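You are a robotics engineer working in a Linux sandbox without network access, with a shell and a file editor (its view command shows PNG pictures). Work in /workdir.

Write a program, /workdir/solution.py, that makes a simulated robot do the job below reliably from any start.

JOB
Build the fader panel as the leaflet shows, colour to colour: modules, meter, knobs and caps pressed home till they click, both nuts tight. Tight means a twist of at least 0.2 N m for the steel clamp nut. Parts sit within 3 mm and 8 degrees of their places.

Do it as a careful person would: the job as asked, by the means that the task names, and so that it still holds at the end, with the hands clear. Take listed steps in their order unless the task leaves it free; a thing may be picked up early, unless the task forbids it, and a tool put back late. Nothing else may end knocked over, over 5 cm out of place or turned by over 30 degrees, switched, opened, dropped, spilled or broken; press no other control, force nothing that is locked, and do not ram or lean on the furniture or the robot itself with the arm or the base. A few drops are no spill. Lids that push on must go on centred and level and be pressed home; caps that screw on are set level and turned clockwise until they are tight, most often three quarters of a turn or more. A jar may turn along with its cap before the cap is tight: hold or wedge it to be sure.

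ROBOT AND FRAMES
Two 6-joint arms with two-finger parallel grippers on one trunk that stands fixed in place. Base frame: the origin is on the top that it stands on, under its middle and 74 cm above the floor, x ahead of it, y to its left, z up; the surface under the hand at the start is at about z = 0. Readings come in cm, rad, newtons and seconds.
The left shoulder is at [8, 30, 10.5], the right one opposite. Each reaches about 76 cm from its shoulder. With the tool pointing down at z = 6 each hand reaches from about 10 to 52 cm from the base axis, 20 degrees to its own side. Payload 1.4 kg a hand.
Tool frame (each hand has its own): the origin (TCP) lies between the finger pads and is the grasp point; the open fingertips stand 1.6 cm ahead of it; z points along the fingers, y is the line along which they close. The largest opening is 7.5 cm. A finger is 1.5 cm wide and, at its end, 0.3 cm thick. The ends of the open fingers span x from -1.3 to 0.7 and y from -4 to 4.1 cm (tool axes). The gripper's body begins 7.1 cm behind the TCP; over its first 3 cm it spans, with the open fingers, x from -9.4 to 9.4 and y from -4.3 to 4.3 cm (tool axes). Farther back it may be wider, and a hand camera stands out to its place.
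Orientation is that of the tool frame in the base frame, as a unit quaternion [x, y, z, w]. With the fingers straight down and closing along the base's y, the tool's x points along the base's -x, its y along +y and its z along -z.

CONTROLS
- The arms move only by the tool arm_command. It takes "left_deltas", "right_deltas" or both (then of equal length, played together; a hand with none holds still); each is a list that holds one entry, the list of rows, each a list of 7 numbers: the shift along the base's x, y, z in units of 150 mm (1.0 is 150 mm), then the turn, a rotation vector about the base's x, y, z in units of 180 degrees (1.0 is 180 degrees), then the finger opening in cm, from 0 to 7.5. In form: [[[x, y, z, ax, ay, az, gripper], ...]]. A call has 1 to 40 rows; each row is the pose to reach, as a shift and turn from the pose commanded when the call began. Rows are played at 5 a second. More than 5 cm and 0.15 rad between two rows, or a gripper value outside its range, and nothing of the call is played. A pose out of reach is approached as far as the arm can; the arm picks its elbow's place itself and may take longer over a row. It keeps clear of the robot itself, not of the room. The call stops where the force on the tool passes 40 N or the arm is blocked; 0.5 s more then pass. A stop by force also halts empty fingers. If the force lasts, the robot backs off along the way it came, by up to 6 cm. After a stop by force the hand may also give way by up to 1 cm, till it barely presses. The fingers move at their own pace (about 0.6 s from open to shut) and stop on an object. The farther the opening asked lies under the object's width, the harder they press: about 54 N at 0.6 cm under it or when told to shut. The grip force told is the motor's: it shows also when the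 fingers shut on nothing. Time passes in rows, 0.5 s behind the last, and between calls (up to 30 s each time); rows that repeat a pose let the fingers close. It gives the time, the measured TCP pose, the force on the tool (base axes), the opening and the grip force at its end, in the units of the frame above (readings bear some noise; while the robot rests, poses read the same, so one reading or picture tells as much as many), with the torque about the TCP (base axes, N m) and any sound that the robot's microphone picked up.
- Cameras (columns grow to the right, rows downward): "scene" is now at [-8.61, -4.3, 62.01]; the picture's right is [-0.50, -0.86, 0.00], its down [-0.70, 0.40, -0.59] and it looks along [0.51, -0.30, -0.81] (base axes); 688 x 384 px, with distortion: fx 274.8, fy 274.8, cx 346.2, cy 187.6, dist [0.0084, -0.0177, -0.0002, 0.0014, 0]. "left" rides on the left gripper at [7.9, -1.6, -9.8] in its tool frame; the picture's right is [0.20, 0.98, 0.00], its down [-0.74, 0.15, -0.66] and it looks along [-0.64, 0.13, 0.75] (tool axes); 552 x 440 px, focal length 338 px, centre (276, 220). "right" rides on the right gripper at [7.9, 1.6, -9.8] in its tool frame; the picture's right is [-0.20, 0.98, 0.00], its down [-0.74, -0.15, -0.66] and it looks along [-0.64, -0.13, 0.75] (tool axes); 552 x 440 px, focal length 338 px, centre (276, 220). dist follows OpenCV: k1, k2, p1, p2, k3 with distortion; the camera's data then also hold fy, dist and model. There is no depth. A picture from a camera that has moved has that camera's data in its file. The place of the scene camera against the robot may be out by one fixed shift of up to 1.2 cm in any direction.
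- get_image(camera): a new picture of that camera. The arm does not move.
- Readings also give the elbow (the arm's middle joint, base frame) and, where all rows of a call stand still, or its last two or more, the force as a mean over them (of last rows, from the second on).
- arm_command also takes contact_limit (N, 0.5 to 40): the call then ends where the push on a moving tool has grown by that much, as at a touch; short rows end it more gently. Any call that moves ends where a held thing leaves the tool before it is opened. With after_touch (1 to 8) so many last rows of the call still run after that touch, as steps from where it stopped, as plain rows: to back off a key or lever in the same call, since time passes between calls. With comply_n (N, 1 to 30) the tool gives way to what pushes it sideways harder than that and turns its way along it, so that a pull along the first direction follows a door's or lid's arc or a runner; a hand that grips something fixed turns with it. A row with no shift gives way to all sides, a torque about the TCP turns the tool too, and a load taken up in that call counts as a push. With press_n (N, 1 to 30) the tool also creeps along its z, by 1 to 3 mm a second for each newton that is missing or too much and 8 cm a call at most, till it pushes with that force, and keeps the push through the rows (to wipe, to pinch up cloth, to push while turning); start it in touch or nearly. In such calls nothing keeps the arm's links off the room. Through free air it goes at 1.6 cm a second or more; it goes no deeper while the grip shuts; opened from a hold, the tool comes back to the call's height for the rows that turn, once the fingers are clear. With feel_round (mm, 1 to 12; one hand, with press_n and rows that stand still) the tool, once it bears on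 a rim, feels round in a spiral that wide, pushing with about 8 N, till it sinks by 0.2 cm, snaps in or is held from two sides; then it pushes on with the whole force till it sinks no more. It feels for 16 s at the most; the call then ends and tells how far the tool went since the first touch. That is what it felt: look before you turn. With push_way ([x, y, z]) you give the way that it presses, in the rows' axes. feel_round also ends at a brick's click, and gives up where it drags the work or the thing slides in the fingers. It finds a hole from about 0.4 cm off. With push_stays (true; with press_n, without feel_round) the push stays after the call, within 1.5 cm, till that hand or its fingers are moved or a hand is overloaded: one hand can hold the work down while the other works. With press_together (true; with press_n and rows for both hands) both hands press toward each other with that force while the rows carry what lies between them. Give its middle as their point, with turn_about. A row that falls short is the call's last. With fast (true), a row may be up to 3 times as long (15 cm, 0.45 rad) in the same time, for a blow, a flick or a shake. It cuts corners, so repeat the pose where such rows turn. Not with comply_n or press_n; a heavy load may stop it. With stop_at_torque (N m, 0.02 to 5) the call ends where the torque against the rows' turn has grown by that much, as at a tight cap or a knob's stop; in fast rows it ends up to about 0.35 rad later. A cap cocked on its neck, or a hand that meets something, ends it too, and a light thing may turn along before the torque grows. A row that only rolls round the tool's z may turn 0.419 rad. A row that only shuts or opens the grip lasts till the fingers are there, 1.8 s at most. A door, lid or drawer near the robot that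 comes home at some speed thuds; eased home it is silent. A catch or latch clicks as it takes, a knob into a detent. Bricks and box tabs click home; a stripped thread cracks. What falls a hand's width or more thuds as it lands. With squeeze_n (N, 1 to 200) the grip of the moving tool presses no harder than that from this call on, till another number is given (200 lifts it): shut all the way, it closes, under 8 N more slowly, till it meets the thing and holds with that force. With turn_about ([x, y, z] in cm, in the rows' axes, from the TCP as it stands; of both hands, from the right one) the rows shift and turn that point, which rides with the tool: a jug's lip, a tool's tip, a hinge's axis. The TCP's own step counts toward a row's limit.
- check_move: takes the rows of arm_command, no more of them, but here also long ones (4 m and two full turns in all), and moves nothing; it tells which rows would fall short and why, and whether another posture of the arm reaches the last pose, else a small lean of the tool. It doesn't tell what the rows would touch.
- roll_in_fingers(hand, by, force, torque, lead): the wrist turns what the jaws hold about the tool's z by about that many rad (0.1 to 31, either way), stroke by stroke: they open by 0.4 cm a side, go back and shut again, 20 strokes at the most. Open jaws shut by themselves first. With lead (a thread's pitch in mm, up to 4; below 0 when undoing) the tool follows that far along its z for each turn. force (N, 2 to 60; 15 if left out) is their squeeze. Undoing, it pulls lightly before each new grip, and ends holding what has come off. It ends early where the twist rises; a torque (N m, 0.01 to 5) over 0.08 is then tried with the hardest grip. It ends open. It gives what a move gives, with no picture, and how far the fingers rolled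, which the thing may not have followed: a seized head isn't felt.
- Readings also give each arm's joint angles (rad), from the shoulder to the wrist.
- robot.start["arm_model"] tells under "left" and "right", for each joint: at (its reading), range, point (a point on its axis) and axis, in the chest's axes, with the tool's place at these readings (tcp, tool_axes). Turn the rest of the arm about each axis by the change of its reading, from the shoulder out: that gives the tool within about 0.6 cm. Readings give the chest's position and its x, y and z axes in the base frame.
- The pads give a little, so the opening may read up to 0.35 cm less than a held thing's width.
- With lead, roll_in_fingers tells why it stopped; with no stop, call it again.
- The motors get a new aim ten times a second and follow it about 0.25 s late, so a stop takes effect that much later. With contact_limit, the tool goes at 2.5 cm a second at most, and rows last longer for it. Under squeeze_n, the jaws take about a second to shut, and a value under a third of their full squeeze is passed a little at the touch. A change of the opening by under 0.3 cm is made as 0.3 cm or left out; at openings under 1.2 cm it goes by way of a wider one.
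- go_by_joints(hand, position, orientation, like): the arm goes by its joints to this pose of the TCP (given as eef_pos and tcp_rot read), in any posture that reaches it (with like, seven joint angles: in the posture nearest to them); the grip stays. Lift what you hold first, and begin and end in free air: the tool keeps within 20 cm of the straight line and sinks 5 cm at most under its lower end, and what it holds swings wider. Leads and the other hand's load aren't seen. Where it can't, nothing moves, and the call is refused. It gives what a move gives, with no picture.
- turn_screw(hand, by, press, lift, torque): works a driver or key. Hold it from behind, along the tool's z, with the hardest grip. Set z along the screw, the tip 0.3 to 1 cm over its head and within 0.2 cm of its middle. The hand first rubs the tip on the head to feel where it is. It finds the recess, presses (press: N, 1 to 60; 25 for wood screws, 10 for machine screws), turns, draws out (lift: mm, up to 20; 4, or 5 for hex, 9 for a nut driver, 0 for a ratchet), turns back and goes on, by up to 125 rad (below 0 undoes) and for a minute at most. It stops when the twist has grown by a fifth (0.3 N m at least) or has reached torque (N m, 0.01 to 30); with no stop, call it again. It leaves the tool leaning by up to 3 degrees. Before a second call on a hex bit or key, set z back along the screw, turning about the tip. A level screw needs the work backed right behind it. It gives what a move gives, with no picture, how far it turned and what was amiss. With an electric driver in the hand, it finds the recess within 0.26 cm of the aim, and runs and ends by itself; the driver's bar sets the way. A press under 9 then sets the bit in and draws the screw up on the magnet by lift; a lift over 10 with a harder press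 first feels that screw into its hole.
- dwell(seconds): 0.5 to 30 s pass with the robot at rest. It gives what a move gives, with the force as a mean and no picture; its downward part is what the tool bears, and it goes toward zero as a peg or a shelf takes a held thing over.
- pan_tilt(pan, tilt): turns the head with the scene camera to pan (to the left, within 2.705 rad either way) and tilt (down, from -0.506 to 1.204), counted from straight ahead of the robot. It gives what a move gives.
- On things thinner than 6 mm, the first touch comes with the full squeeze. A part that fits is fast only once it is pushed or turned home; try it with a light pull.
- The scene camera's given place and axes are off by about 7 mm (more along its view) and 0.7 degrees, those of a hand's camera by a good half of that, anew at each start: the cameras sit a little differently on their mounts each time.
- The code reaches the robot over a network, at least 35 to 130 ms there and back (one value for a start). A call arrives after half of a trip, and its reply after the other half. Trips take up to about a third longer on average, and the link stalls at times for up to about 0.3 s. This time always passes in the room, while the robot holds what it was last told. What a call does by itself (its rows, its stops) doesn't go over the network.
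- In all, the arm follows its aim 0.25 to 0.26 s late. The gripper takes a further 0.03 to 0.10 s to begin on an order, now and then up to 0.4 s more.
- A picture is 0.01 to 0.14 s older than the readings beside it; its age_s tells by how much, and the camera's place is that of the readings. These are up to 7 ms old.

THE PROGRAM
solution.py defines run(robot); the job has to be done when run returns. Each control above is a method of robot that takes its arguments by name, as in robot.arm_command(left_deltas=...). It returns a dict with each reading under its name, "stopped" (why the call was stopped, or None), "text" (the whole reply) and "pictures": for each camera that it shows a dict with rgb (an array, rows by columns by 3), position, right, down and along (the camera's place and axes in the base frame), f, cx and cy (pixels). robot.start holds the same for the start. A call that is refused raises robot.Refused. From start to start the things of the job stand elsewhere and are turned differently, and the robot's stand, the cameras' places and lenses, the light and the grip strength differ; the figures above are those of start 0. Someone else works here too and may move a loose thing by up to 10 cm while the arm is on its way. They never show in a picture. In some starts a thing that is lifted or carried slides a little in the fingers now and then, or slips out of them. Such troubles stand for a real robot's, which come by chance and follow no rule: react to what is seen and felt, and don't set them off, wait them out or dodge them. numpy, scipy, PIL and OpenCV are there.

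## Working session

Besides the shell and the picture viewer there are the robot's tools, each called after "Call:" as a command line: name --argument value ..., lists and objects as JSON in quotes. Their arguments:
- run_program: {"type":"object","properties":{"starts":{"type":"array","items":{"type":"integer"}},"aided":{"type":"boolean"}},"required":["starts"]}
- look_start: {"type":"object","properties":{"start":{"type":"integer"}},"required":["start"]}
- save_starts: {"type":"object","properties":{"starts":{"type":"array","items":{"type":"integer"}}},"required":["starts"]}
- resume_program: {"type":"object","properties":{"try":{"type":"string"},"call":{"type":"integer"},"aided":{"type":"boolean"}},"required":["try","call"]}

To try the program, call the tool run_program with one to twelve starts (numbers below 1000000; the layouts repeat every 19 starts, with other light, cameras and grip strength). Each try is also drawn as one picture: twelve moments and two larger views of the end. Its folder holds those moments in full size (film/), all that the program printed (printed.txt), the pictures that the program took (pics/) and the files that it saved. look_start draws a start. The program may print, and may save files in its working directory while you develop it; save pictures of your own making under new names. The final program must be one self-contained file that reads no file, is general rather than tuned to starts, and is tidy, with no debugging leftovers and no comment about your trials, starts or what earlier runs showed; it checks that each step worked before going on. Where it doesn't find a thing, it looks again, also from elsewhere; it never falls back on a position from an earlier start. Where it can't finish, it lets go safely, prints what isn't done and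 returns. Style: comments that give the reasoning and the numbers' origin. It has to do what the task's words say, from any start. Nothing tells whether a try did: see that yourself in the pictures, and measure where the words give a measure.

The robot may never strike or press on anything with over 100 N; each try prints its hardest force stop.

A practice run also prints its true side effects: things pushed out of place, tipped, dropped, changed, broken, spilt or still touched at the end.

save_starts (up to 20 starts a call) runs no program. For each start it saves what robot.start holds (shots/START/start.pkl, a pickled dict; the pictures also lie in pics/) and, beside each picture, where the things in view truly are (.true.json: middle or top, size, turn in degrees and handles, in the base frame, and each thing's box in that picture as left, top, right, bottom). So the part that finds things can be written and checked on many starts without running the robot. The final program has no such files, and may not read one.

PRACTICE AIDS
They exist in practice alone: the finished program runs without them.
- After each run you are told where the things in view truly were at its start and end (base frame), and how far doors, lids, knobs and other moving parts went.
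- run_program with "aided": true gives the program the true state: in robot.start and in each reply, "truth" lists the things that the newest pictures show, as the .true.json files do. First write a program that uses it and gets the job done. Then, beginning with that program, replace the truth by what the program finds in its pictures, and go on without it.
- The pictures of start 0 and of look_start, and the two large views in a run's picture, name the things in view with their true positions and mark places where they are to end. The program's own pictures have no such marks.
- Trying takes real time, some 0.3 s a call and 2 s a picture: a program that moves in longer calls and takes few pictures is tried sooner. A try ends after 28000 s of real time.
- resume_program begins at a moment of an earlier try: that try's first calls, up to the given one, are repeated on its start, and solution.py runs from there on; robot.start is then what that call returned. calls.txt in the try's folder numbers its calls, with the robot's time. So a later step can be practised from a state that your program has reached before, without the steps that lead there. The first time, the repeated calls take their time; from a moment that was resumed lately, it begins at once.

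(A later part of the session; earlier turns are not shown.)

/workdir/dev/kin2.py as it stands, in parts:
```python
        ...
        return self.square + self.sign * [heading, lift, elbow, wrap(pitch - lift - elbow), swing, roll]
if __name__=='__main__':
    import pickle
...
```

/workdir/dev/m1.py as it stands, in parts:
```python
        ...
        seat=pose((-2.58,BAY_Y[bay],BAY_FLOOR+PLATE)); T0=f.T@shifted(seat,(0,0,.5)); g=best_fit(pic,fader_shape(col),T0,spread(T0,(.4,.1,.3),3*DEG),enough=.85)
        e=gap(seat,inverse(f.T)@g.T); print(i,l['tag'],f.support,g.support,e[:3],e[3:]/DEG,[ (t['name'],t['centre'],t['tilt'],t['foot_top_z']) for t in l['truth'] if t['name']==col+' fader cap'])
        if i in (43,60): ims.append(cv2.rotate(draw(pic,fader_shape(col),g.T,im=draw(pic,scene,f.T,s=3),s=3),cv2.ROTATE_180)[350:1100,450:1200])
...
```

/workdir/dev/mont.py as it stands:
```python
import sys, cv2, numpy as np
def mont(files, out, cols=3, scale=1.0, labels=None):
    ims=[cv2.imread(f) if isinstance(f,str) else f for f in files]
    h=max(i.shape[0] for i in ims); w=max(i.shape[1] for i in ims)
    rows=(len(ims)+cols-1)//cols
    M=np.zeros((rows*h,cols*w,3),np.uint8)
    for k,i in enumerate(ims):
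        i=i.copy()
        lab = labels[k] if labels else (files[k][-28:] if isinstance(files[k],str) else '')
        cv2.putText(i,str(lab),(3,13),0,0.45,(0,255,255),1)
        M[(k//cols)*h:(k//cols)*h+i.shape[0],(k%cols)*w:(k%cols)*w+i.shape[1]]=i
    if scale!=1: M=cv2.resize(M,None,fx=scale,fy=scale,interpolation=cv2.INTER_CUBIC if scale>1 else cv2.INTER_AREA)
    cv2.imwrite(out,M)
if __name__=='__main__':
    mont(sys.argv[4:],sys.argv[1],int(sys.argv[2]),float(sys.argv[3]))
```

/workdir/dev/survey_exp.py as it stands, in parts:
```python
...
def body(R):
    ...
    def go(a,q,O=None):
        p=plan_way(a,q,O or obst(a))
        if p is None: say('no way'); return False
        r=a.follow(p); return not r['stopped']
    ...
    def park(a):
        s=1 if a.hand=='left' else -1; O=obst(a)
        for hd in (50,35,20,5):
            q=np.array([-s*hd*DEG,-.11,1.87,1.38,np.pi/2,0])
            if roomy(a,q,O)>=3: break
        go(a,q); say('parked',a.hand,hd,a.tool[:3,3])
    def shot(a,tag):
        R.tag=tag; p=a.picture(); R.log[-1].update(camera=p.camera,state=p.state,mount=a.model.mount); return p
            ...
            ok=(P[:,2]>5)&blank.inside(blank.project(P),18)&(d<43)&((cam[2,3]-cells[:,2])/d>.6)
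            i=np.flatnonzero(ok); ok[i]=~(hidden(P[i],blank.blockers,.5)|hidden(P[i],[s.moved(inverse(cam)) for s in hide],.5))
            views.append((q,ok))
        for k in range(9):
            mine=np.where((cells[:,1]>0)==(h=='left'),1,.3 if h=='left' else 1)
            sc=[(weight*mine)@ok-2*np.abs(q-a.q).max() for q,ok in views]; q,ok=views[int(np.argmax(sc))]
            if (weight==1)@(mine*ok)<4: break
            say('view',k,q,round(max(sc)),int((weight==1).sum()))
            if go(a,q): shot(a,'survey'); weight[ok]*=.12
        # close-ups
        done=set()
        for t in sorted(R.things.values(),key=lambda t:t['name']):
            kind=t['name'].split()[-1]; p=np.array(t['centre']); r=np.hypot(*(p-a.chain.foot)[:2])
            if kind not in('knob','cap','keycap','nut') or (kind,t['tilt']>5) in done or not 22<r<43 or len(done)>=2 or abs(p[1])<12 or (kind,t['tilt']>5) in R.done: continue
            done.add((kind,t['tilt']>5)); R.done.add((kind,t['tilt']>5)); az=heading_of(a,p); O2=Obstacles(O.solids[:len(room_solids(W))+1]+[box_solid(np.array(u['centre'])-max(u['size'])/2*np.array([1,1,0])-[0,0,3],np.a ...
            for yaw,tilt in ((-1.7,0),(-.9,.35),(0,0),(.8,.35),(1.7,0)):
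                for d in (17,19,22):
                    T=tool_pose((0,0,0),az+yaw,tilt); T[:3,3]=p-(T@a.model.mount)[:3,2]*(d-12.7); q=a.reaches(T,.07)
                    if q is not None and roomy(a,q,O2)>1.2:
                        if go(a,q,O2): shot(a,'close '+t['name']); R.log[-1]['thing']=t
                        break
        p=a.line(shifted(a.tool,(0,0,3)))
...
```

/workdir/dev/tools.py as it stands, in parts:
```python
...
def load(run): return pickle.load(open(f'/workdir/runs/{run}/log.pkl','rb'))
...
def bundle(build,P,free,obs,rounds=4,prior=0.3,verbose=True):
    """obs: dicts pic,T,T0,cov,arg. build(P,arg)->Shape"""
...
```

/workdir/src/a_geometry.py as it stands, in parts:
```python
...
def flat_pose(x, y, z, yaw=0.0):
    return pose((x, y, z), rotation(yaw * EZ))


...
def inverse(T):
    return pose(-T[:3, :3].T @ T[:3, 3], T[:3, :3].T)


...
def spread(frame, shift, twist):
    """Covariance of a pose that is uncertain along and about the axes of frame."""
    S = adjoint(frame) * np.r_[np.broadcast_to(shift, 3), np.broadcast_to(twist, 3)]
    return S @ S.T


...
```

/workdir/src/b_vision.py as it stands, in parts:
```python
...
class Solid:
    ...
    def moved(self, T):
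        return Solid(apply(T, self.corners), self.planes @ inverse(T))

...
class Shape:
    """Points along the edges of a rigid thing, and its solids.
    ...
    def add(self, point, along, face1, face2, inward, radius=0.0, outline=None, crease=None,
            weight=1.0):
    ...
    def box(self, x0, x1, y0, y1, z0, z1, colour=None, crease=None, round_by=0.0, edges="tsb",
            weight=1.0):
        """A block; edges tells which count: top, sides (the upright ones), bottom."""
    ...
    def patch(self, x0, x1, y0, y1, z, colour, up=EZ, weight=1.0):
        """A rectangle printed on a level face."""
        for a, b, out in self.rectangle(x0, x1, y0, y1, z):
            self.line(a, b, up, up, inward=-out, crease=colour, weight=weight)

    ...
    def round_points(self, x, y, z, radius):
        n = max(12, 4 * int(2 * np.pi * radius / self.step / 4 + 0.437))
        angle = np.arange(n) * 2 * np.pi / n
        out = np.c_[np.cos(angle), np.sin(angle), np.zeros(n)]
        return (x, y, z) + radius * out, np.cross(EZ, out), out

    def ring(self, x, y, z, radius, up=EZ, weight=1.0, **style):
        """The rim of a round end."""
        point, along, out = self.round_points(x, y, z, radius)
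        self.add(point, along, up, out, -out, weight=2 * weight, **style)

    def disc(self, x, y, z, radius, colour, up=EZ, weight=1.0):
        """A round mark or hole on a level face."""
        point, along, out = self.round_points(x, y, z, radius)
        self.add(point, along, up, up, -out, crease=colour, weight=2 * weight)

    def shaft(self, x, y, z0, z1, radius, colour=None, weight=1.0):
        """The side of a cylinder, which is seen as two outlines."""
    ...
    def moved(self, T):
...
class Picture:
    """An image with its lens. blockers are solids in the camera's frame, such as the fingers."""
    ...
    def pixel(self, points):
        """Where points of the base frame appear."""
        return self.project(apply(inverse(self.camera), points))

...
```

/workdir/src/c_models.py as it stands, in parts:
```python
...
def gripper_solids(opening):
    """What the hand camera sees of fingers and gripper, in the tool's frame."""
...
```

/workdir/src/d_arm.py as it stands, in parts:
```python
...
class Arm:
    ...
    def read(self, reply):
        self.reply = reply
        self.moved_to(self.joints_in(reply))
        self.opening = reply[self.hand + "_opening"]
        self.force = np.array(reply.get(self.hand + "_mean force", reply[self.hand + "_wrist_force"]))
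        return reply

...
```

View /workdir/runs/013_start3/film.png

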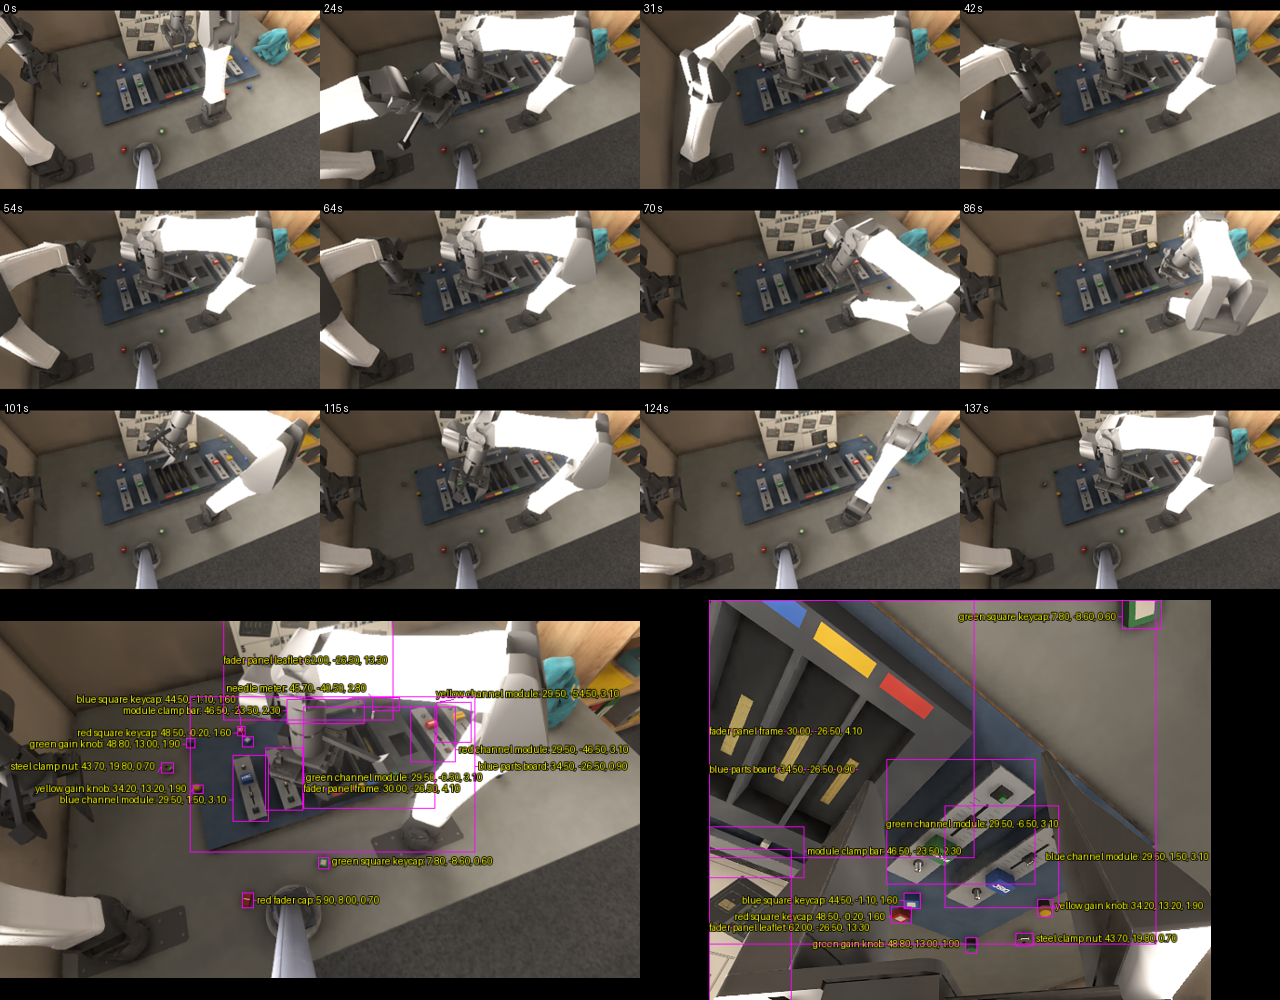

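```bash
cd /workdir && python3 - <<'E'
s=open('dev/survey_exp.py').read()
s=s.replace("q=np.array([-s*hd*DEG,","q=np.array([a.chain.sign[0]*s*hd*DEG,")
s=s.replace("if go(a,q): shot(a,'survey'); weight[ok]*=.12","views=[v for v in views if v[0] is not q]\n            if go(a,q): shot(a,'survey'); weight[ok]*=.12")
s=s.replace("len(done)>=2","len(done)>=3")
open('dev/survey_exp.py','w').write(s)
E
```

```text
(no output)
```

Call:
run_program --starts '[0,1,2,4,5,6]' --aided true

```text
start 0: the program ran to its end; ended at 199 s after 108 calls; force stops 0; side effects: none; picture: runs/014_start0/film.png
truly, at the start (base frame, cm): module clamp bar middle [46.5, -13.5, 2.3], turned -90.0 degrees; red channel module middle [29.5, -36.5, 3.1], turned -90.0 degrees; red gain knob middle [16.8, -53.8, 0.8], turned 94.0 degrees; red fader cap middle [11.9, 7.9, 0.7], turned -85.0 degrees; red square keycap middle [41.9, 7.6, 1.6], turned -147.0 degrees; yellow channel module middle [29.5, -44.5, 3.1], turned -90.0 degrees; yellow gain knob middle [44.8, 24.9, 0.9], turned 49.0 degrees; yellow fader cap middle [44.4, -56.1, 1.7], turned 49.0 degrees; yellow square keycap middle [49.9, -54.8, 1.6], turned -16.0 degrees; blue channel module middle [29.5, 11.5, 3.1], turned -90.0 degrees; blue fader cap middle [46.7, -39.7, 1.7], turned 44.0 degrees; blue square keycap middle [45.6, 19.5, 1.6], turned 130.0 degrees; green channel module middle [29.5, 3.5, 3.1], turned -90.0 degrees; green gain knob middle [47.0, 12.1, 1.9], turned -18.0 degrees; green fader cap middle [40.3, -52.6, 1.7], turned 116.0 degrees; green square keycap middle [22.9, 20.4, 1.6], turned -57.0 degrees
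truly, at the end (base frame, cm): module clamp bar middle [46.5, -13.5, 2.3], turned -90.0 degrees; red channel module middle [29.5, -36.5, 3.1], turned -90.0 degrees; red gain knob middle [16.8, -53.8, 0.8], turned 94.0 degrees; red fader cap middle [11.9, 7.9, 0.7], turned -85.0 degrees; red square keycap middle [41.9, 7.6, 1.6], turned -147.0 degrees; yellow channel module middle [29.5, -44.5, 3.1], turned -90.0 degrees; yellow gain knob middle [44.8, 24.9, 0.9], turned 49.0 degrees; yellow fader cap middle [44.4, -56.1, 1.7], turned 49.0 degrees; yellow square keycap middle [49.9, -54.8, 1.6], turned -16.0 degrees; blue channel module middle [29.5, 11.5, 3.1], turned -90.0 degrees; blue gain knob middle [16.7, -42.5, 0.9], turned -103.0 degrees; blue fader cap middle [46.7, -39.7, 1.7], turned 44.0 degrees; blue square keycap middle [45.6, 19.5, 1.6], turned 130.0 degrees; green channel module middle [29.5, 3.5, 3.1], turned -90.0 degrees; green gain knob middle [47.0, 12.1, 1.9], turned -18.0 degrees; green fader cap middle [40.3, -52.6, 1.7], turned 116.0 degrees

start 1: the program ran to its end; ended at 146 s after 90 calls; force stops 0; side effects: none; picture: runs/014_start1/film.png
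truly, at the start (base frame, cm): module clamp bar middle [46.5, -13.5, 2.3], turned -90.0 degrees; red channel module middle [29.5, -36.5, 3.1], turned -90.0 degrees; red gain knob middle [14.6, -52.6, 0.9], turned -47.0 degrees; red fader cap middle [4.3, 7.9, 0.7], turned 131.0 degrees; red square keycap middle [32.3, 17.3, 1.6], turned -120.0 degrees; yellow channel module middle [29.5, -44.5, 3.1], turned -90.0 degrees; yellow gain knob middle [36.3, 24.6, 0.9], turned -164.0 degrees; yellow fader cap middle [49.9, -54.3, 1.7], turned -27.0 degrees; yellow square keycap middle [45.6, -52.8, 1.6], turned 146.0 degrees; blue channel module middle [29.5, 11.5, 3.1], turned -90.0 degrees; blue gain knob middle [16.4, -24.7, 0.9], turned 40.0 degrees; blue fader cap middle [49.1, -39.3, 1.7], turned 171.0 degrees; blue square keycap middle [41.0, 14.3, 1.6], turned -149.0 degrees; green channel module middle [29.5, 3.5, 3.1], turned -90.0 degrees; green gain knob middle [44.1, 8.7, 1.9], turned 101.0 degrees; green fader cap middle [42.3, -42.1, 1.7], turned -12.0 degrees
truly, at the end (base frame, cm): module clamp bar middle [46.5, -13.5, 2.3], turned -90.0 degrees; red channel module middle [29.5, -36.5, 3.1], turned -90.0 degrees; red gain knob middle [14.6, -52.6, 0.9], turned -47.0 degrees; red fader cap middle [4.3, 7.9, 0.7], turned 131.0 degrees; red square keycap middle [32.3, 17.3, 1.6], turned -120.0 degrees; yellow channel module middle [29.5, -44.5, 3.1], turned -90.0 degrees; yellow gain knob middle [36.3, 24.6, 0.9], turned -164.0 degrees; yellow fader cap middle [49.9, -54.3, 1.7], turned -27.0 degrees; yellow square keycap middle [45.6, -52.8, 1.6], turned 146.0 degrees; blue channel module middle [29.5, 11.5, 3.1], turned -90.0 degrees; blue gain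 knob middle [16.4, -24.7, 0.9], turned 40.0 degrees; blue fader cap middle [49.1, -39.3, 1.7], turned 171.0 degrees; blue square keycap middle [41.0, 14.3, 1.6], turned -149.0 degrees; green channel module middle [29.5, 3.5, 3.1], turned -90.0 degrees; green gain knob middle [44.1, 8.7, 1.9], turned 101.0 degrees; green fader cap middle [42.3, -42.1, 1.7], turned -12.0 degrees

start 2: the program ran to its end; ended at 166 s after 98 calls; force stops 0; side effects: none; picture: runs/014_start2/film.png
truly, at the start (base frame, cm): module clamp bar middle [46.5, -13.5, 2.3], turned -90.0 degrees; red channel module middle [29.5, -36.5, 3.1], turned -90.0 degrees; red fader cap middle [11.5, 4.8, 0.7], turned -144.0 degrees; red square keycap middle [30.0, 23.2, 1.6], turned -96.0 degrees; yellow channel module middle [29.5, -44.5, 3.1], turned -90.0 degrees; yellow gain knob middle [40.3, 22.0, 1.9], turned -115.0 degrees; yellow fader cap middle [39.0, -49.3, 1.7], turned -99.0 degrees; yellow square keycap middle [49.3, -39.1, 1.6], turned -57.0 degrees; blue channel module middle [29.5, 11.5, 3.1], turned -90.0 degrees; blue fader cap middle [40.9, -45.8, 1.7], turned -57.0 degrees; blue square keycap middle [34.1, 33.1, 0.6], turned -16.0 degrees; green channel module middle [29.5, 3.5, 3.1], turned -90.0 degrees; green gain knob middle [47.1, 26.0, 0.9], turned -156.0 degrees; green fader cap middle [46.1, -54.2, 1.7], turned 69.0 degrees; green square keycap middle [7.0, 6.9, 0.6], turned -108.0 degrees; needle meter middle [45.7, -30.5, 2.8], turned -90.0 degrees
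truly, at the end (base frame, cm): module clamp bar middle [46.5, -13.5, 2.3], turned -90.0 degrees; red channel module middle [29.5, -36.5, 3.1], turned -90.0 degrees; red gain knob middle [16.6, -53.1, 0.8], turned 83.0 degrees; red fader cap middle [11.5, 4.8, 0.7], turned -144.0 degrees; red square keycap middle [30.0, 23.2, 1.6], turned -96.0 degrees; yellow channel module middle [29.5, -44.5, 3.1], turned -90.0 degrees; yellow gain knob middle [40.3, 22.0, 1.9], turned -115.0 degrees; yellow fader cap middle [39.0, -49.3, 1.7], turned -99.0 degrees; yellow square keycap middle [49.3, -39.1, 1.6], turned -57.0 degrees; blue channel module middle [29.5, 11.5, 3.1], turned -90.0 degrees; blue fader cap middle [40.9, -45.8, 1.7], turned -57.0 degrees; blue square keycap middle [34.1, 33.1, 0.6], turned -16.0 degrees; green channel module middle [36.0, 1.3, 3.1], turned -90.0 degrees; green gain knob middle [47.1, 26.0, 0.9], turned -156.0 degrees; green fader cap middle [46.1, -54.2, 1.7], turned 69.0 degrees; green square keycap middle [7.0, 6.9, 0.6], turned -108.0 degrees

start 4: the program ran to its end; ended at 117 s after 84 calls; force stops 0; side effects: none; picture: runs/014_start4/film.png
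truly, at the start (base frame, cm): module clamp bar middle [46.5, -8.5, 2.3], turned -90.0 degrees; red channel module middle [30.5, -29.4, 3.1], turned 93.0 degrees; red gain knob middle [13.9, -23.8, 0.9], turned 28.0 degrees; red fader cap middle [13.0, 16.6, 0.7], turned 77.0 degrees; red square keycap middle [51.4, 15.1, 1.0], turned -77.0 degrees; yellow channel module middle [29.5, -39.5, 3.1], turned -90.0 degrees; yellow gain knob middle [47.9, 19.9, 1.9], turned -8.0 degrees; yellow fader cap middle [41.5, -35.2, 1.7], turned -80.0 degrees; yellow square keycap middle [48.0, -37.7, 1.6], turned 107.0 degrees; blue channel module middle [29.5, 16.5, 3.1], turned -90.0 degrees; blue fader cap middle [46.5, -42.0, 1.7], turned 86.0 degrees; blue square keycap middle [30.1, 38.5, 0.6], turned 12.0 degrees; green channel module middle [29.5, 8.5, 3.1], turned -90.0 degrees; green gain knob middle [50.2, 25.8, 1.9], turned 106.0 degrees; green fader cap middle [41.9, -48.8, 1.7], turned -43.0 degrees; green square keycap middle [16.8, 7.3, 1.0], turned 4.0 degrees
truly, at the end (base frame, cm): module clamp bar middle [46.5, -8.5, 2.3], turned -90.0 degrees; red channel module middle [30.5, -29.4, 3.1], turned 93.0 degrees; red gain knob middle [13.9, -23.8, 0.9], turned 28.0 degrees; red fader cap middle [13.0, 16.6, 0.7], turned 77.0 degrees; red square keycap middle [51.4, 15.1, 1.0], turned -77.0 degrees; yellow channel module middle [29.5, -39.5, 3.1], turned -90.0 degrees; yellow gain knob middle [47.9, 19.9, 1.9], turned -8.0 degrees; yellow fader cap middle [41.5, -35.2, 1.7], turned -80.0 degrees; yellow square keycap middle [48.0, -37.7, 1.6], turned 107.0 degrees; blue channel module middle [29.5, 16.5, 3.1], turned -90.0 degrees; blue fader cap middle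 [46.5, -42.0, 1.7], turned 86.0 degrees; blue square keycap middle [24.6, 35.0, 0.6], turned 0.0 degrees; green channel module middle [29.5, 8.5, 3.1], turned -90.0 degrees; green gain knob middle [50.2, 25.8, 1.9], turned 106.0 degrees; green fader cap middle [41.9, -48.8, 1.7], turned -43.0 degrees; green square keycap middle [16.8, 7.3, 1.0], turned 4.0 degrees

start 5: the program ran to its end; ended at 166 s after 96 calls; force stops 0; side effects: none; picture: runs/014_start5/film.png
truly, at the start (base frame, cm): module clamp bar middle [46.5, -3.5, 2.3], turned -90.0 degrees; red channel module middle [29.5, -26.5, 3.1], turned -90.0 degrees; red gain knob middle [14.9, -23.2, 0.9], turned 130.0 degrees; red fader cap middle [13.0, 10.6, 0.7], turned -169.0 degrees; red square keycap middle [43.5, 39.8, 0.6], turned -150.0 degrees; yellow channel module middle [34.4, -39.7, 3.1], turned -22.0 degrees; yellow gain knob middle [40.6, 15.5, 1.9], turned -87.0 degrees; yellow fader cap middle [42.9, -13.5, 1.7], turned -160.0 degrees; yellow square keycap middle [42.2, -47.7, 1.0], turned -111.0 degrees; blue channel module middle [29.5, 21.5, 3.1], turned -90.0 degrees; blue gain knob middle [14.4, -19.4, 0.9], turned -130.0 degrees; blue fader cap middle [46.9, -30.8, 1.7], turned 34.0 degrees; blue square keycap middle [40.6, 21.8, 1.6], turned -75.0 degrees; green channel module middle [29.5, 13.5, 3.1], turned -90.0 degrees; green gain knob middle [41.6, 35.2, 0.9], turned -103.0 degrees; green fader cap middle [52.4, -45.6, 0.7], turned -151.0 degrees
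truly, at the end (base frame, cm): module clamp bar middle [46.5, -3.5, 2.3], turned -90.0 degrees; red channel module middle [29.5, -26.5, 3.1], turned -90.0 degrees; red gain knob middle [14.9, -23.2, 0.9], turned 130.0 degrees; red fader cap middle [13.0, 10.6, 0.7], turned -169.0 degrees; red square keycap middle [43.5, 39.8, 0.6], turned -150.0 degrees; yellow channel module middle [34.4, -39.7, 3.1], turned -22.0 degrees; yellow gain knob middle [40.6, 15.5, 1.9], turned -87.0 degrees; yellow fader cap middle [42.9, -13.5, 1.7], turned -160.0 degrees; yellow square keycap middle [42.2, -47.7, 1.0], turned -111.0 degrees; blue channel module middle [29.5, 21.5, 3.1], turned -90.0 degrees; blue gain knob middle [14.4, -19.4, 0.9], turned -130.0 degrees; blue fader cap middle [46.9, -30.8, 1.7], turned 34.0 degrees; blue square keycap middle [40.6, 21.8, 1.6], turned -75.0 degrees; green channel module middle [29.5, 13.5, 3.1], turned -90.0 degrees; green gain knob middle [41.6, 35.2, 0.9], turned -103.0 degrees; green fader cap middle [52.4, -45.6, 0.7], turned -151.0 degrees

start 6: the program ran to its end; ended at 186 s after 113 calls; force stops 0; side effects: none; picture: runs/014_start6/film.png
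truly, at the start (base frame, cm): module clamp bar middle [46.5, -13.5, 2.3], turned -90.0 degrees; red channel module middle [29.5, -36.5, 3.1], turned -90.0 degrees; red fader cap middle [11.4, 4.1, 0.7], turned -107.0 degrees; red square keycap middle [43.5, 3.5, 1.6], turned -90.0 degrees; yellow channel module middle [29.5, -44.5, 3.1], turned -90.0 degrees; yellow gain knob middle [49.2, 22.3, 1.9], turned -147.0 degrees; yellow fader cap middle [42.5, -39.1, 1.7], turned -45.0 degrees; blue channel module middle [29.5, 11.5, 3.1], turned -90.0 degrees; blue gain knob middle [16.8, -50.7, 0.8], turned 92.0 degrees; blue square keycap middle [30.7, 27.5, 0.6], turned 167.0 degrees; green channel module middle [29.5, 3.5, 3.1], turned -90.0 degrees; green gain knob middle [36.9, 24.5, 0.9], turned 93.0 degrees; green fader cap middle [46.1, -52.5, 1.7], turned 33.0 degrees; green square keycap middle [11.4, 16.3, 0.6], turned 30.0 degrees; needle meter middle [45.7, -30.5, 2.8], turned -90.0 degrees; steel clamp nut middle [37.5, 33.8, 0.7], turned 110.0 degrees
truly, at the end (base frame, cm): module clamp bar middle [46.5, -13.5, 2.3], turned -90.0 degrees; red channel module middle [29.5, -36.5, 3.1], turned -90.0 degrees; red gain knob middle [28.5, -52.5, 1.9], turned -90.0 degrees; red fader cap middle [11.4, 4.1, 0.7], turned -107.0 degrees; red square keycap middle [43.5, 3.5, 1.6], turned -90.0 degrees; yellow channel module middle [29.5, -44.5, 3.1], turned -90.0 degrees; yellow gain knob middle [49.2, 22.3, 1.9], turned -147.0 degrees; yellow fader cap middle [42.5, -39.1, 1.7], turned -45.0 degrees; yellow square keycap middle [38.5, -54.1, 1.6], turned -123.0 degrees; blue channel module middle [29.5, 11.5, 3.1], turned -90.0 degrees; blue gain knob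 middle [16.8, -50.7, 0.8], turned 92.0 degrees; blue fader cap middle [33.2, -51.8, 1.7], turned -118.0 degrees; blue square keycap middle [30.7, 27.5, 0.6], turned 167.0 degrees; green channel module middle [29.5, 3.5, 3.1], turned -90.0 degrees; green gain knob middle [36.9, 24.5, 0.9], turned 93.0 degrees; green fader cap middle [46.1, -52.5, 1.7], turned 33.0 degrees
```

```bash
cd /workdir && python3 - <<'E'
import pickle,glob,collections
for r in sorted(glob.glob('runs/01[34]_*')):
    L=pickle.load(open(r+'/log.pkl','rb'))['log']
    c=collections.OrderedDict()
    for i,l in enumerate(L):
        if l['tag'].startswith('close'): c.setdefault((l['tag'][6:],l['thing']['tilt']),[]).append(i)
    print(r[5:],len(L),[(k,f'{v[0]}-{v[-1]}') for k,v in c.items()])
E
grep -h mount runs/01[34]_*/dev.txt | cut -c1-150
```

```text
013_start11 40 [(('red square keycap', 0), '19-21'), (('blue fader cap', 0), '36-39')]
013_start3 42 [(('yellow gain knob', 0), '14-18'), (('blue fader cap', 0), '38-41')]
014_start0 55 [(('blue square keycap', 0), '19-23'), (('yellow gain knob', 0), '24-28'), (('blue fader cap', 0), '47-49'), (('red gain knob', 90), '50-54')]
014_start1 46 [(('blue square keycap', 0), '18-21'), (('yellow gain knob', 0), '22-26'), (('green fader cap', 0), '43-45')]
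014_start2 50 [(('blue square keycap', 0), '16-20'), (('green gain knob', 0), '21-25'), (('blue fader cap', 0), '42-44'), (('red gain knob', 90), '45-49')]
014_start4 43 [(('blue square keycap', 0), '18-22'), (('blue fader cap', 0), '40-42')]
014_start5 49 [(('blue square keycap', 0), '19-22'), (('green gain knob', 0), '23-27'), (('blue fader cap', 0), '44-46'), (('yellow square keycap', 90), '47-48')]
014_start6 57 [(('blue square keycap', 0), '18-22'), (('green gain knob', 0), '23-27'), (('steel clamp nut', 0), '28-32'), (('blue fader cap', 0), '50-52'), (('blue gain knob', 90), '53-56')]
mount [-0.26  0.01  0.64] zero [ 0.02 -0.52 -0.34  1.39  0.53  1.55] foot [ 0.34  0.11 -0.75] lash [0.03 0.05 0.03 0.07 0.08 0.35]
mount [-0.48  0.14 -0.11] zero [1.11 0.45 0.61 1.27 0.85 3.41] foot [ 1.07 -0.52 -0.09] lash [0.1  0.05 0.06 0.09 0.09 0.26]
mount [ 0.53  0.31 -0.81] zero [ 0.45 -0.02  0.31  0.98  3.28 -0.07] foot [ 0.38 -0.48 -0.4 ] lash [ 0.12  0.07 -0.01  0.05  0.09  0.03]
mount [0.26 0.14 0.26] zero [ 0.11  0.11  0.64  0.16  0.79 -1.33] foot [ 0.46  0.3  -0.27] lash [ 0.13  0.05  0.04  0.05  0.07 -0.01]
mount [-0.27 -0.14 -0.11] zero [ 0.05 -0.08  0.24  0.05  0.69 -2.1 ] foot [ 0.08 -0.14 -0.56] lash [ 0.16 -0.03  0.02  0.05  0.07  0.08]
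mount [ 0.21  0.02 -0.5 ] zero [ 0.62  0.46 -0.3   4.63  1.9  -4.  ] foot [ 1.9   0.31 -1.23] lash [ 0.14  0.04 -0.01  0.1   0.04  0.02]
mount [ 0.37 -0.04 -0.31] zero [ 0.07  0.23  0.19 -0.21  1.13 -2.61] foot [-0.11 -0.26 -0.47] lash [0.16 0.04 0.02 0.04 0.1  0.04]
mount [ 0.47 -0.   -0.54] zero [ 0.5   0.33 -0.34 -0.24  1.91  1.96] foot [-0.14  0.11 -0.45] lash [ 0.16  0.05  0.03  0.05  0.05 -0.07]
mount [0.31 0.09 0.34] zero [-0.65 -0.15 -0.33  2.18 -0.85  1.71] foot [ 0.32  0.03 -0.84] lash [0.16 0.08 0.   0.04 0.1  0.  ]
mount [-0.14 -0.03  0.04] zero [ 0.45 -0.06  0.67 -2.76  2.3  -1.05] foot [-0.78  0.22  0.12] lash [ 0.21  0.06  0.02  0.05  0.09 -0.06]
mount [ 0.76 -0.15 -0.62] zero [-0.09  0.67  0.18  2.79 -1.53  2.15] foot [ 1.41  0.57 -0.62] lash [ 0.09  0.16 -0.02  0.03  0.03  0.06]
mount [-0.43 -0.19  0.49] zero [-0.14 -0.33 -0.55 -3.32 -0.27  1.81] foot [-1.55 -0.14 -0.32] lash [ 0.16  0.09  0.1   0.03  0.04 -0.13]
mount [-0.21  0.08 -0.5 ] zero [ 0.15 -0.13 -0.16 -0.87 -0.82  6.19] foot [-0.51  0.67 -0.66] lash [0.13 0.03 0.03 0.03 0.02 0.06]
mount [-0.18 -0.2   0.24] zero [ 0.51 -0.09 -0.05  0.55  1.75 -0.01] foot [ 0.26  0.07 -0.42] lash [ 0.06  0.03 -0.03  0.06  0.07  0.03]
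mount [-0.02  0.21 -0.21] zero [ 0.54 -0.63  1.27 -1.43  1.22 -2.71] foot [ 0.07 -0.27  0.14] lash [ 0.03 -0.   -0.05  0.1   0.03  0.26]
mount [-0.6   0.06  0.47] zero [ 0.28 -0.67  0.53 -0.39  1.33  3.89] foot [ 0.01 -0.07 -0.2 ] lash [ 0.1   0.06 -0.05  0.04  0.12  0.31]
```

```bash
cd /workdir && cat > dev/zoomt.py <<'E'
# zoomt.py scale half cols RUN:i,j ... : crops round the true place of the close-up's thing
import sys,pickle,cv2,numpy as np
sys.path[:0]=['/workdir/dev','/workdir/src']
from mont import mont
from b_vision import *
s=float(sys.argv[1]);h=int(sys.argv[2]);ims=[];lab=[]
for a in sys.argv[4:]:
    r,ix=a.split(':'); L=pickle.load(open(f'/workdir/runs/{r}/log.pkl','rb'))['log']
    for i in map(int,ix.split(',')):
        l=L[i]; p=Picture(l['pic']); p.camera=l['camera']; u,v=np.rint(p.pixel(np.array(l['thing']['centre']))).astype(int)
        im=cv2.copyMakeBorder(np.ascontiguousarray(l['pic']['rgb'][...,::-1]),h,h,h,h,0)[v:v+2*h,u:u+2*h]
        im=np.clip((im/max(60,np.percentile(im,99)))**.7*255,0,255).astype(np.uint8)
        ims.append(cv2.resize(cv2.rotate(im,cv2.ROTATE_180),None,fx=s,fy=s,interpolation=cv2.INTER_CUBIC)); lab.append(f"{r[9:]}:{i}")
mont(ims,'/workdir/view/a.png',int(sys.argv[3]),1,lab)
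E
python3 dev/zoomt.py 3 44 5 014_start0:19,20,21,22,23,24,25,26,27,28,50,51,52,53,54 014_start6:28,29,30,31,32 014_start0:47,48,49 014_start5:47,48
```

```text
(no output)
```

View /workdir/view/a.png

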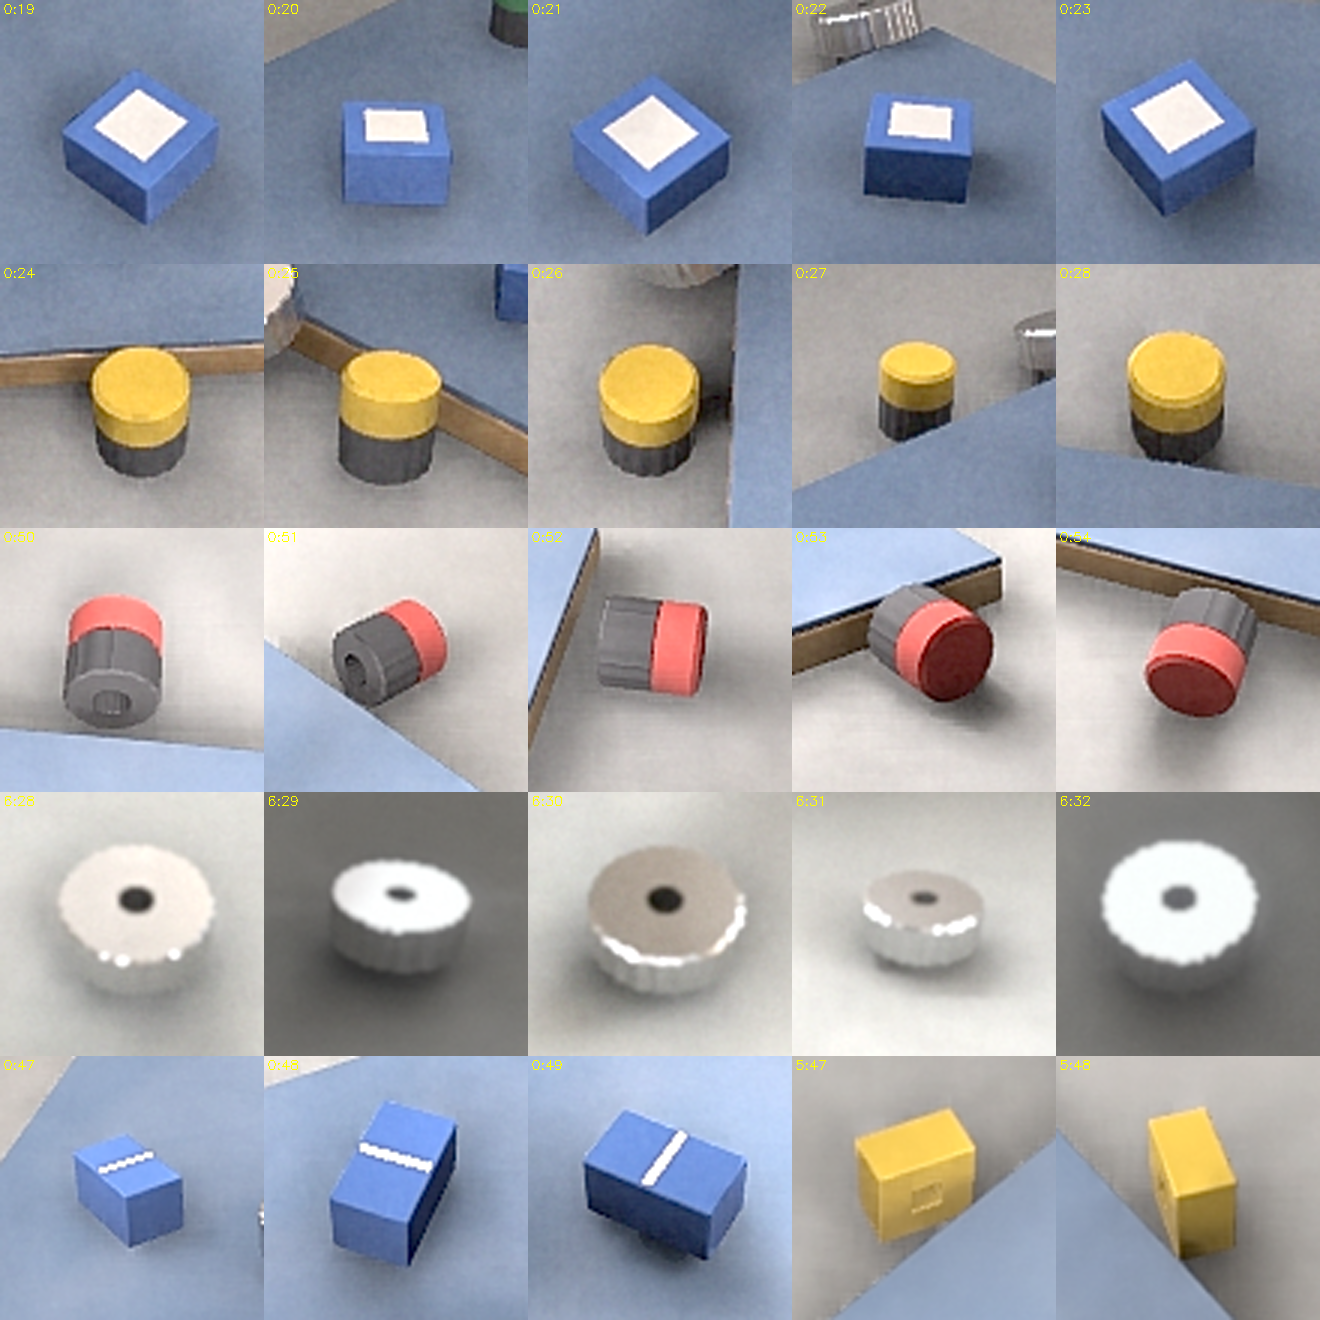

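```bash
cd /workdir && cat > dev/ba_s.py <<'E'
from tools import *
from c_models import *
import glob
def build(P,arg):
    kind,colour=arg; s=Shape(0.15)
    if kind=='keycap':
        s.box(-P['kw'],P['kw'],-P['kw'],P['kw'],0,P['kh'],colour=colour); s.patch(-P['kp'],P['kp'],-P['kp'],P['kp'],P['kz'],'light')
    if kind=='cap':
        s.box(-P['fl'],P['fl'],-P['fw'],P['fw'],0,P['fh'],colour=colour); s.patch(-P['fa'],P['fa'],-P['fb'],P['fb'],P['fz'],'light')
    if kind=='knob':
        s.shaft(0,0,P['nm'],P['nc'],P['nr'],colour); s.shaft(0,0,0,P['nm'],P['nd'],None)
        s.ring(0,0,P['nc'],P['nr'],outline=colour); s.ring(0,0,0,P['nd'],up=-EZ)
        point,along,out=s.round_points(0,0,P['nm'],P['nr']); s.add(point,along,out,out,EZ,crease=colour,weight=2)
    if kind=='nut':
        s.shaft(0,0,0,P['uh'],P['ur']); s.ring(0,0,P['uh'],P['ur']); s.ring(0,0,0,P['ub'],up=-EZ); s.disc(0,0,P['uz'],P['uo'],'dark')
    return s
P=dict(kw=.95,kh=1.1,kp=.55,kz=1.1,fl=1.2,fw=.68,fh=1.3,fa=.1,fb=.62,fz=1.3,nm=1.0,nc=1.65,nr=.81,nd=.78,uh=1.2,ur=1.28,ub=1.28,uz=1.3,uo=.3)
obs=[]
for r in sorted(glob.glob('/workdir/runs/01[34]_*')):
    for i,l in enumerate(pickle.load(open(r+'/log.pkl','rb'))['log']):
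        if not l['tag'].startswith('close') or l['thing']['tilt']>5: continue
        t=l['thing']; w=t['name'].split(); c=np.array(t['centre']); pic=Picture(l['pic']); pic.camera=l['camera']
        pic.blockers=[s.moved(inverse(l['mount'])) for s in gripper_solids(7.5)]
        W=flat_pose(c[0],c[1],round(t['foot_top_z'][0]),(t['yaw']+90)*DEG); T0=inverse(pic.camera)@W
        obs.append(dict(pic=pic,T0=T0,cov=spread(T0,(.35,.35,.15),(.3*DEG,.3*DEG,1*DEG)),arg=(w[-1],w[0] if w[0]!='steel' else None),W=W,name=(r[-10:],i)))
if __name__=='__main__':
    for kind,pre in (('keycap','k'),('cap','f'),('knob','n'),('nut','u')):
        O=[o for o in obs if o['arg'][0]==kind]
        P=bundle(build,P,[k for k in P if k[0]==pre],O,rounds=5,verbose=False)
        e=np.array([gap(o['W'],o['pic'].camera@o['T'])[:3] for o in O]); print(kind,len(O),'support',np.round([o['fit'].support for o in O],1),'\n err mean',e.mean(0),'sd',e.std(0))
E
python3 dev/ba_s.py
```

```text
kw=0.931, kh=1.045, kp=0.559, kz=1.096
keycap 31 support [1.  1.  1.  0.9 0.9 0.9 0.9 0.9 0.9 0.9 0.9 1.  0.9 0.9 0.9 0.9 0.9 0.9 0.9 0.9 0.9 0.  0.9 0.9 0.8 0.9 1.  0.9 0.9 0.9 0.9] 
 err mean [-0.199  0.087 -0.037] sd [0.21  0.12  0.096]
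fl=1.191, fw=0.684, fh=1.270, fa=0.101, fb=0.656, fz=1.314
cap 26 support [0.8 0.9 0.9 0.9 0.9 0.9 0.9 0.9 0.9 0.9 0.9 0.8 0.9 0.9 0.9 0.9 0.9 0.8 0.9 0.9 0.9 0.9 0.9 0.8 0.9 0.9] 
 err mean [ 0.006 -0.081  0.011] sd [0.183 0.146 0.11 ]
nm=0.861, nc=1.529, nr=0.794, nd=0.791
knob 30 support [0.9 0.9 0.8 0.9 0.9 1.  1.  0.9 0.8 0.9 1.  1.  1.  0.8 0.9 0.8 0.9 0.8 0.9 0.9 0.9 0.9 0.9 0.8 0.9 0.9 0.8 0.9 0.7 0.8] 
 err mean [-0.198  0.101 -0.027] sd [0.184 0.127 0.051]
uh=1.208(±0.03), ur=1.286, ub=1.333(±0.02), uz=1.241(±0.03), uo=0.277
nut 5 support [0.7 0.8 0.7 0.7 0.8] 
 err mean [-0.07  -0.079  0.023] sd [0.07  0.099 0.128]
```

```bash
cd /workdir; ls -la --time-style=full-iso runs/014_start0 runs/014_start4| head -30
python3 - <<'E'
import pickle,glob,cv2,numpy as np,sys
sys.path[:0]=['dev']
from mont import mont
ims=[];lab=[]
for r in sorted(glob.glob('runs/01[34]_*')):
    L=pickle.load(open(r+'/log.pkl','rb'))['log']
    S=[i for i,l in enumerate(L) if l['tag']=='survey']
    for i in (S[0],S[-6]):
        ims.append(cv2.rotate(np.ascontiguousarray(L[i]['pic']['rgb'][...,::-1]),cv2.ROTATE_180)); lab.append(f'{r[9:]}:{i}')
    T=pickle.load(open(r+'/things.pkl','rb'))['things']
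    print(r[5:],len(T),[(t['name'],t['centre'],t['tilt']) for t in T if 'nut' in t['name'] or t['tilt']>3 and 'leaf' not in t['name']])
mont(ims,'view/a.png',4,.7,lab)
E
```

```text
runs/014_start0:
total 43204
drwxr-xr-x  4 agent agent     4096 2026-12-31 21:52:00.217975917 +0000 .
drwxr-xr-x 31 agent agent     4096 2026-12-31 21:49:10.077969699 +0000 ..
-rw-r--r--  1 agent agent     2312 1970-01-01 00:00:00.000000000 +0000 calls.txt
-rw-r--r--  1 agent agent     2290 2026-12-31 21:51:52.622913116 +0000 dev.txt
drwxr-xr-x  2 agent agent     4096 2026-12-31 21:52:00.201975917 +0000 film
-rw-r--r--  1 agent agent  1450669 1970-01-01 00:00:00.000000000 +0000 film.png
-rw-r--r--  1 agent agent 42710959 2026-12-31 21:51:52.653975641 +0000 log.pkl
drwxr-xr-x  2 agent agent     4096 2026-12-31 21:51:49.426782207 +0000 pics
-rw-r--r--  1 agent agent        0 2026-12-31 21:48:59.482051126 +0000 printed.txt
-rw-r--r--  1 agent agent      134 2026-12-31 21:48:59.168397355 +0000 solution.py
-rw-r--r--  1 agent agent    33193 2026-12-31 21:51:52.660892524 +0000 steps.pkl
-rw-r--r--  1 agent agent     3752 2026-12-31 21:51:52.628558966 +0000 things.pkl

runs/014_start4:
total 34508
drwxr-xr-x  4 agent agent     4096 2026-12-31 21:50:56.933973604 +0000 .
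drwxr-xr-x 31 agent agent     4096 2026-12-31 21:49:10.077969699 +0000 ..
-rw-r--r--  1 agent agent     1760 1970-01-01 00:00:00.000000000 +0000 calls.txt
-rw-r--r--  1 agent agent     2167 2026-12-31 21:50:50.376471686 +0000 dev.txt
drwxr-xr-x  2 agent agent     4096 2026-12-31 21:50:56.605973592 +0000 film
-rw-r--r--  1 agent agent  1398114 1970-01-01 00:00:00.000000000 +0000 film.png
-rw-r--r--  1 agent agent 33876443 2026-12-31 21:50:50.429973367 +0000 log.pkl
drwxr-xr-x  2 agent agent     4096 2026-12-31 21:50:46.551730444 +0000 pics
-rw-r--r--  1 agent agent        0 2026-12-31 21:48:59.051030072 +0000 printed.txt
-rw-r--r--  1 agent agent      134 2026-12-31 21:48:58.656677635 +0000 solution.py
-rw-r--r--  1 agent agent    22852 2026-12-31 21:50:50.435424473 +0000 steps.pkl
-rw-r--r--  1 agent agent     3423 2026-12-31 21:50:50.380458846 +0000 things.pkl
013_start11 17 [('red fader cap', [17.1, 31.0, 0.7], 90), ('green gain knob', [51.4, 30.5, 0.8], 86)]
013_start3 17 [('yellow square keycap', [51.0, -62.7, 1.4], 54)]
014_start0 19 [('red gain knob', [16.8, -53.8, 0.8], 90), ('steel clamp nut', [49.2, 24.5, 0.9], 23)]
014_start1 18 []
014_start2 18 [('red gain knob', [16.6, -53.1, 0.8], 90)]
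014_start4 17 [('red square keycap', [51.4, 15.1, 1.0], 90), ('green square keycap', [16.8, 7.3, 1.0], 90)]
014_start5 16 [('yellow square keycap', [42.2, -47.7, 1.0], 90), ('green fader cap', [52.4, -45.6, 0.7], 90)]
014_start6 20 [('blue gain knob', [16.8, -50.7, 0.8], 90), ('steel clamp nut', [37.5, 33.8, 0.7], 0), ('steel clamp nut', [46.4, -44.3, 1.7], 0)]
```

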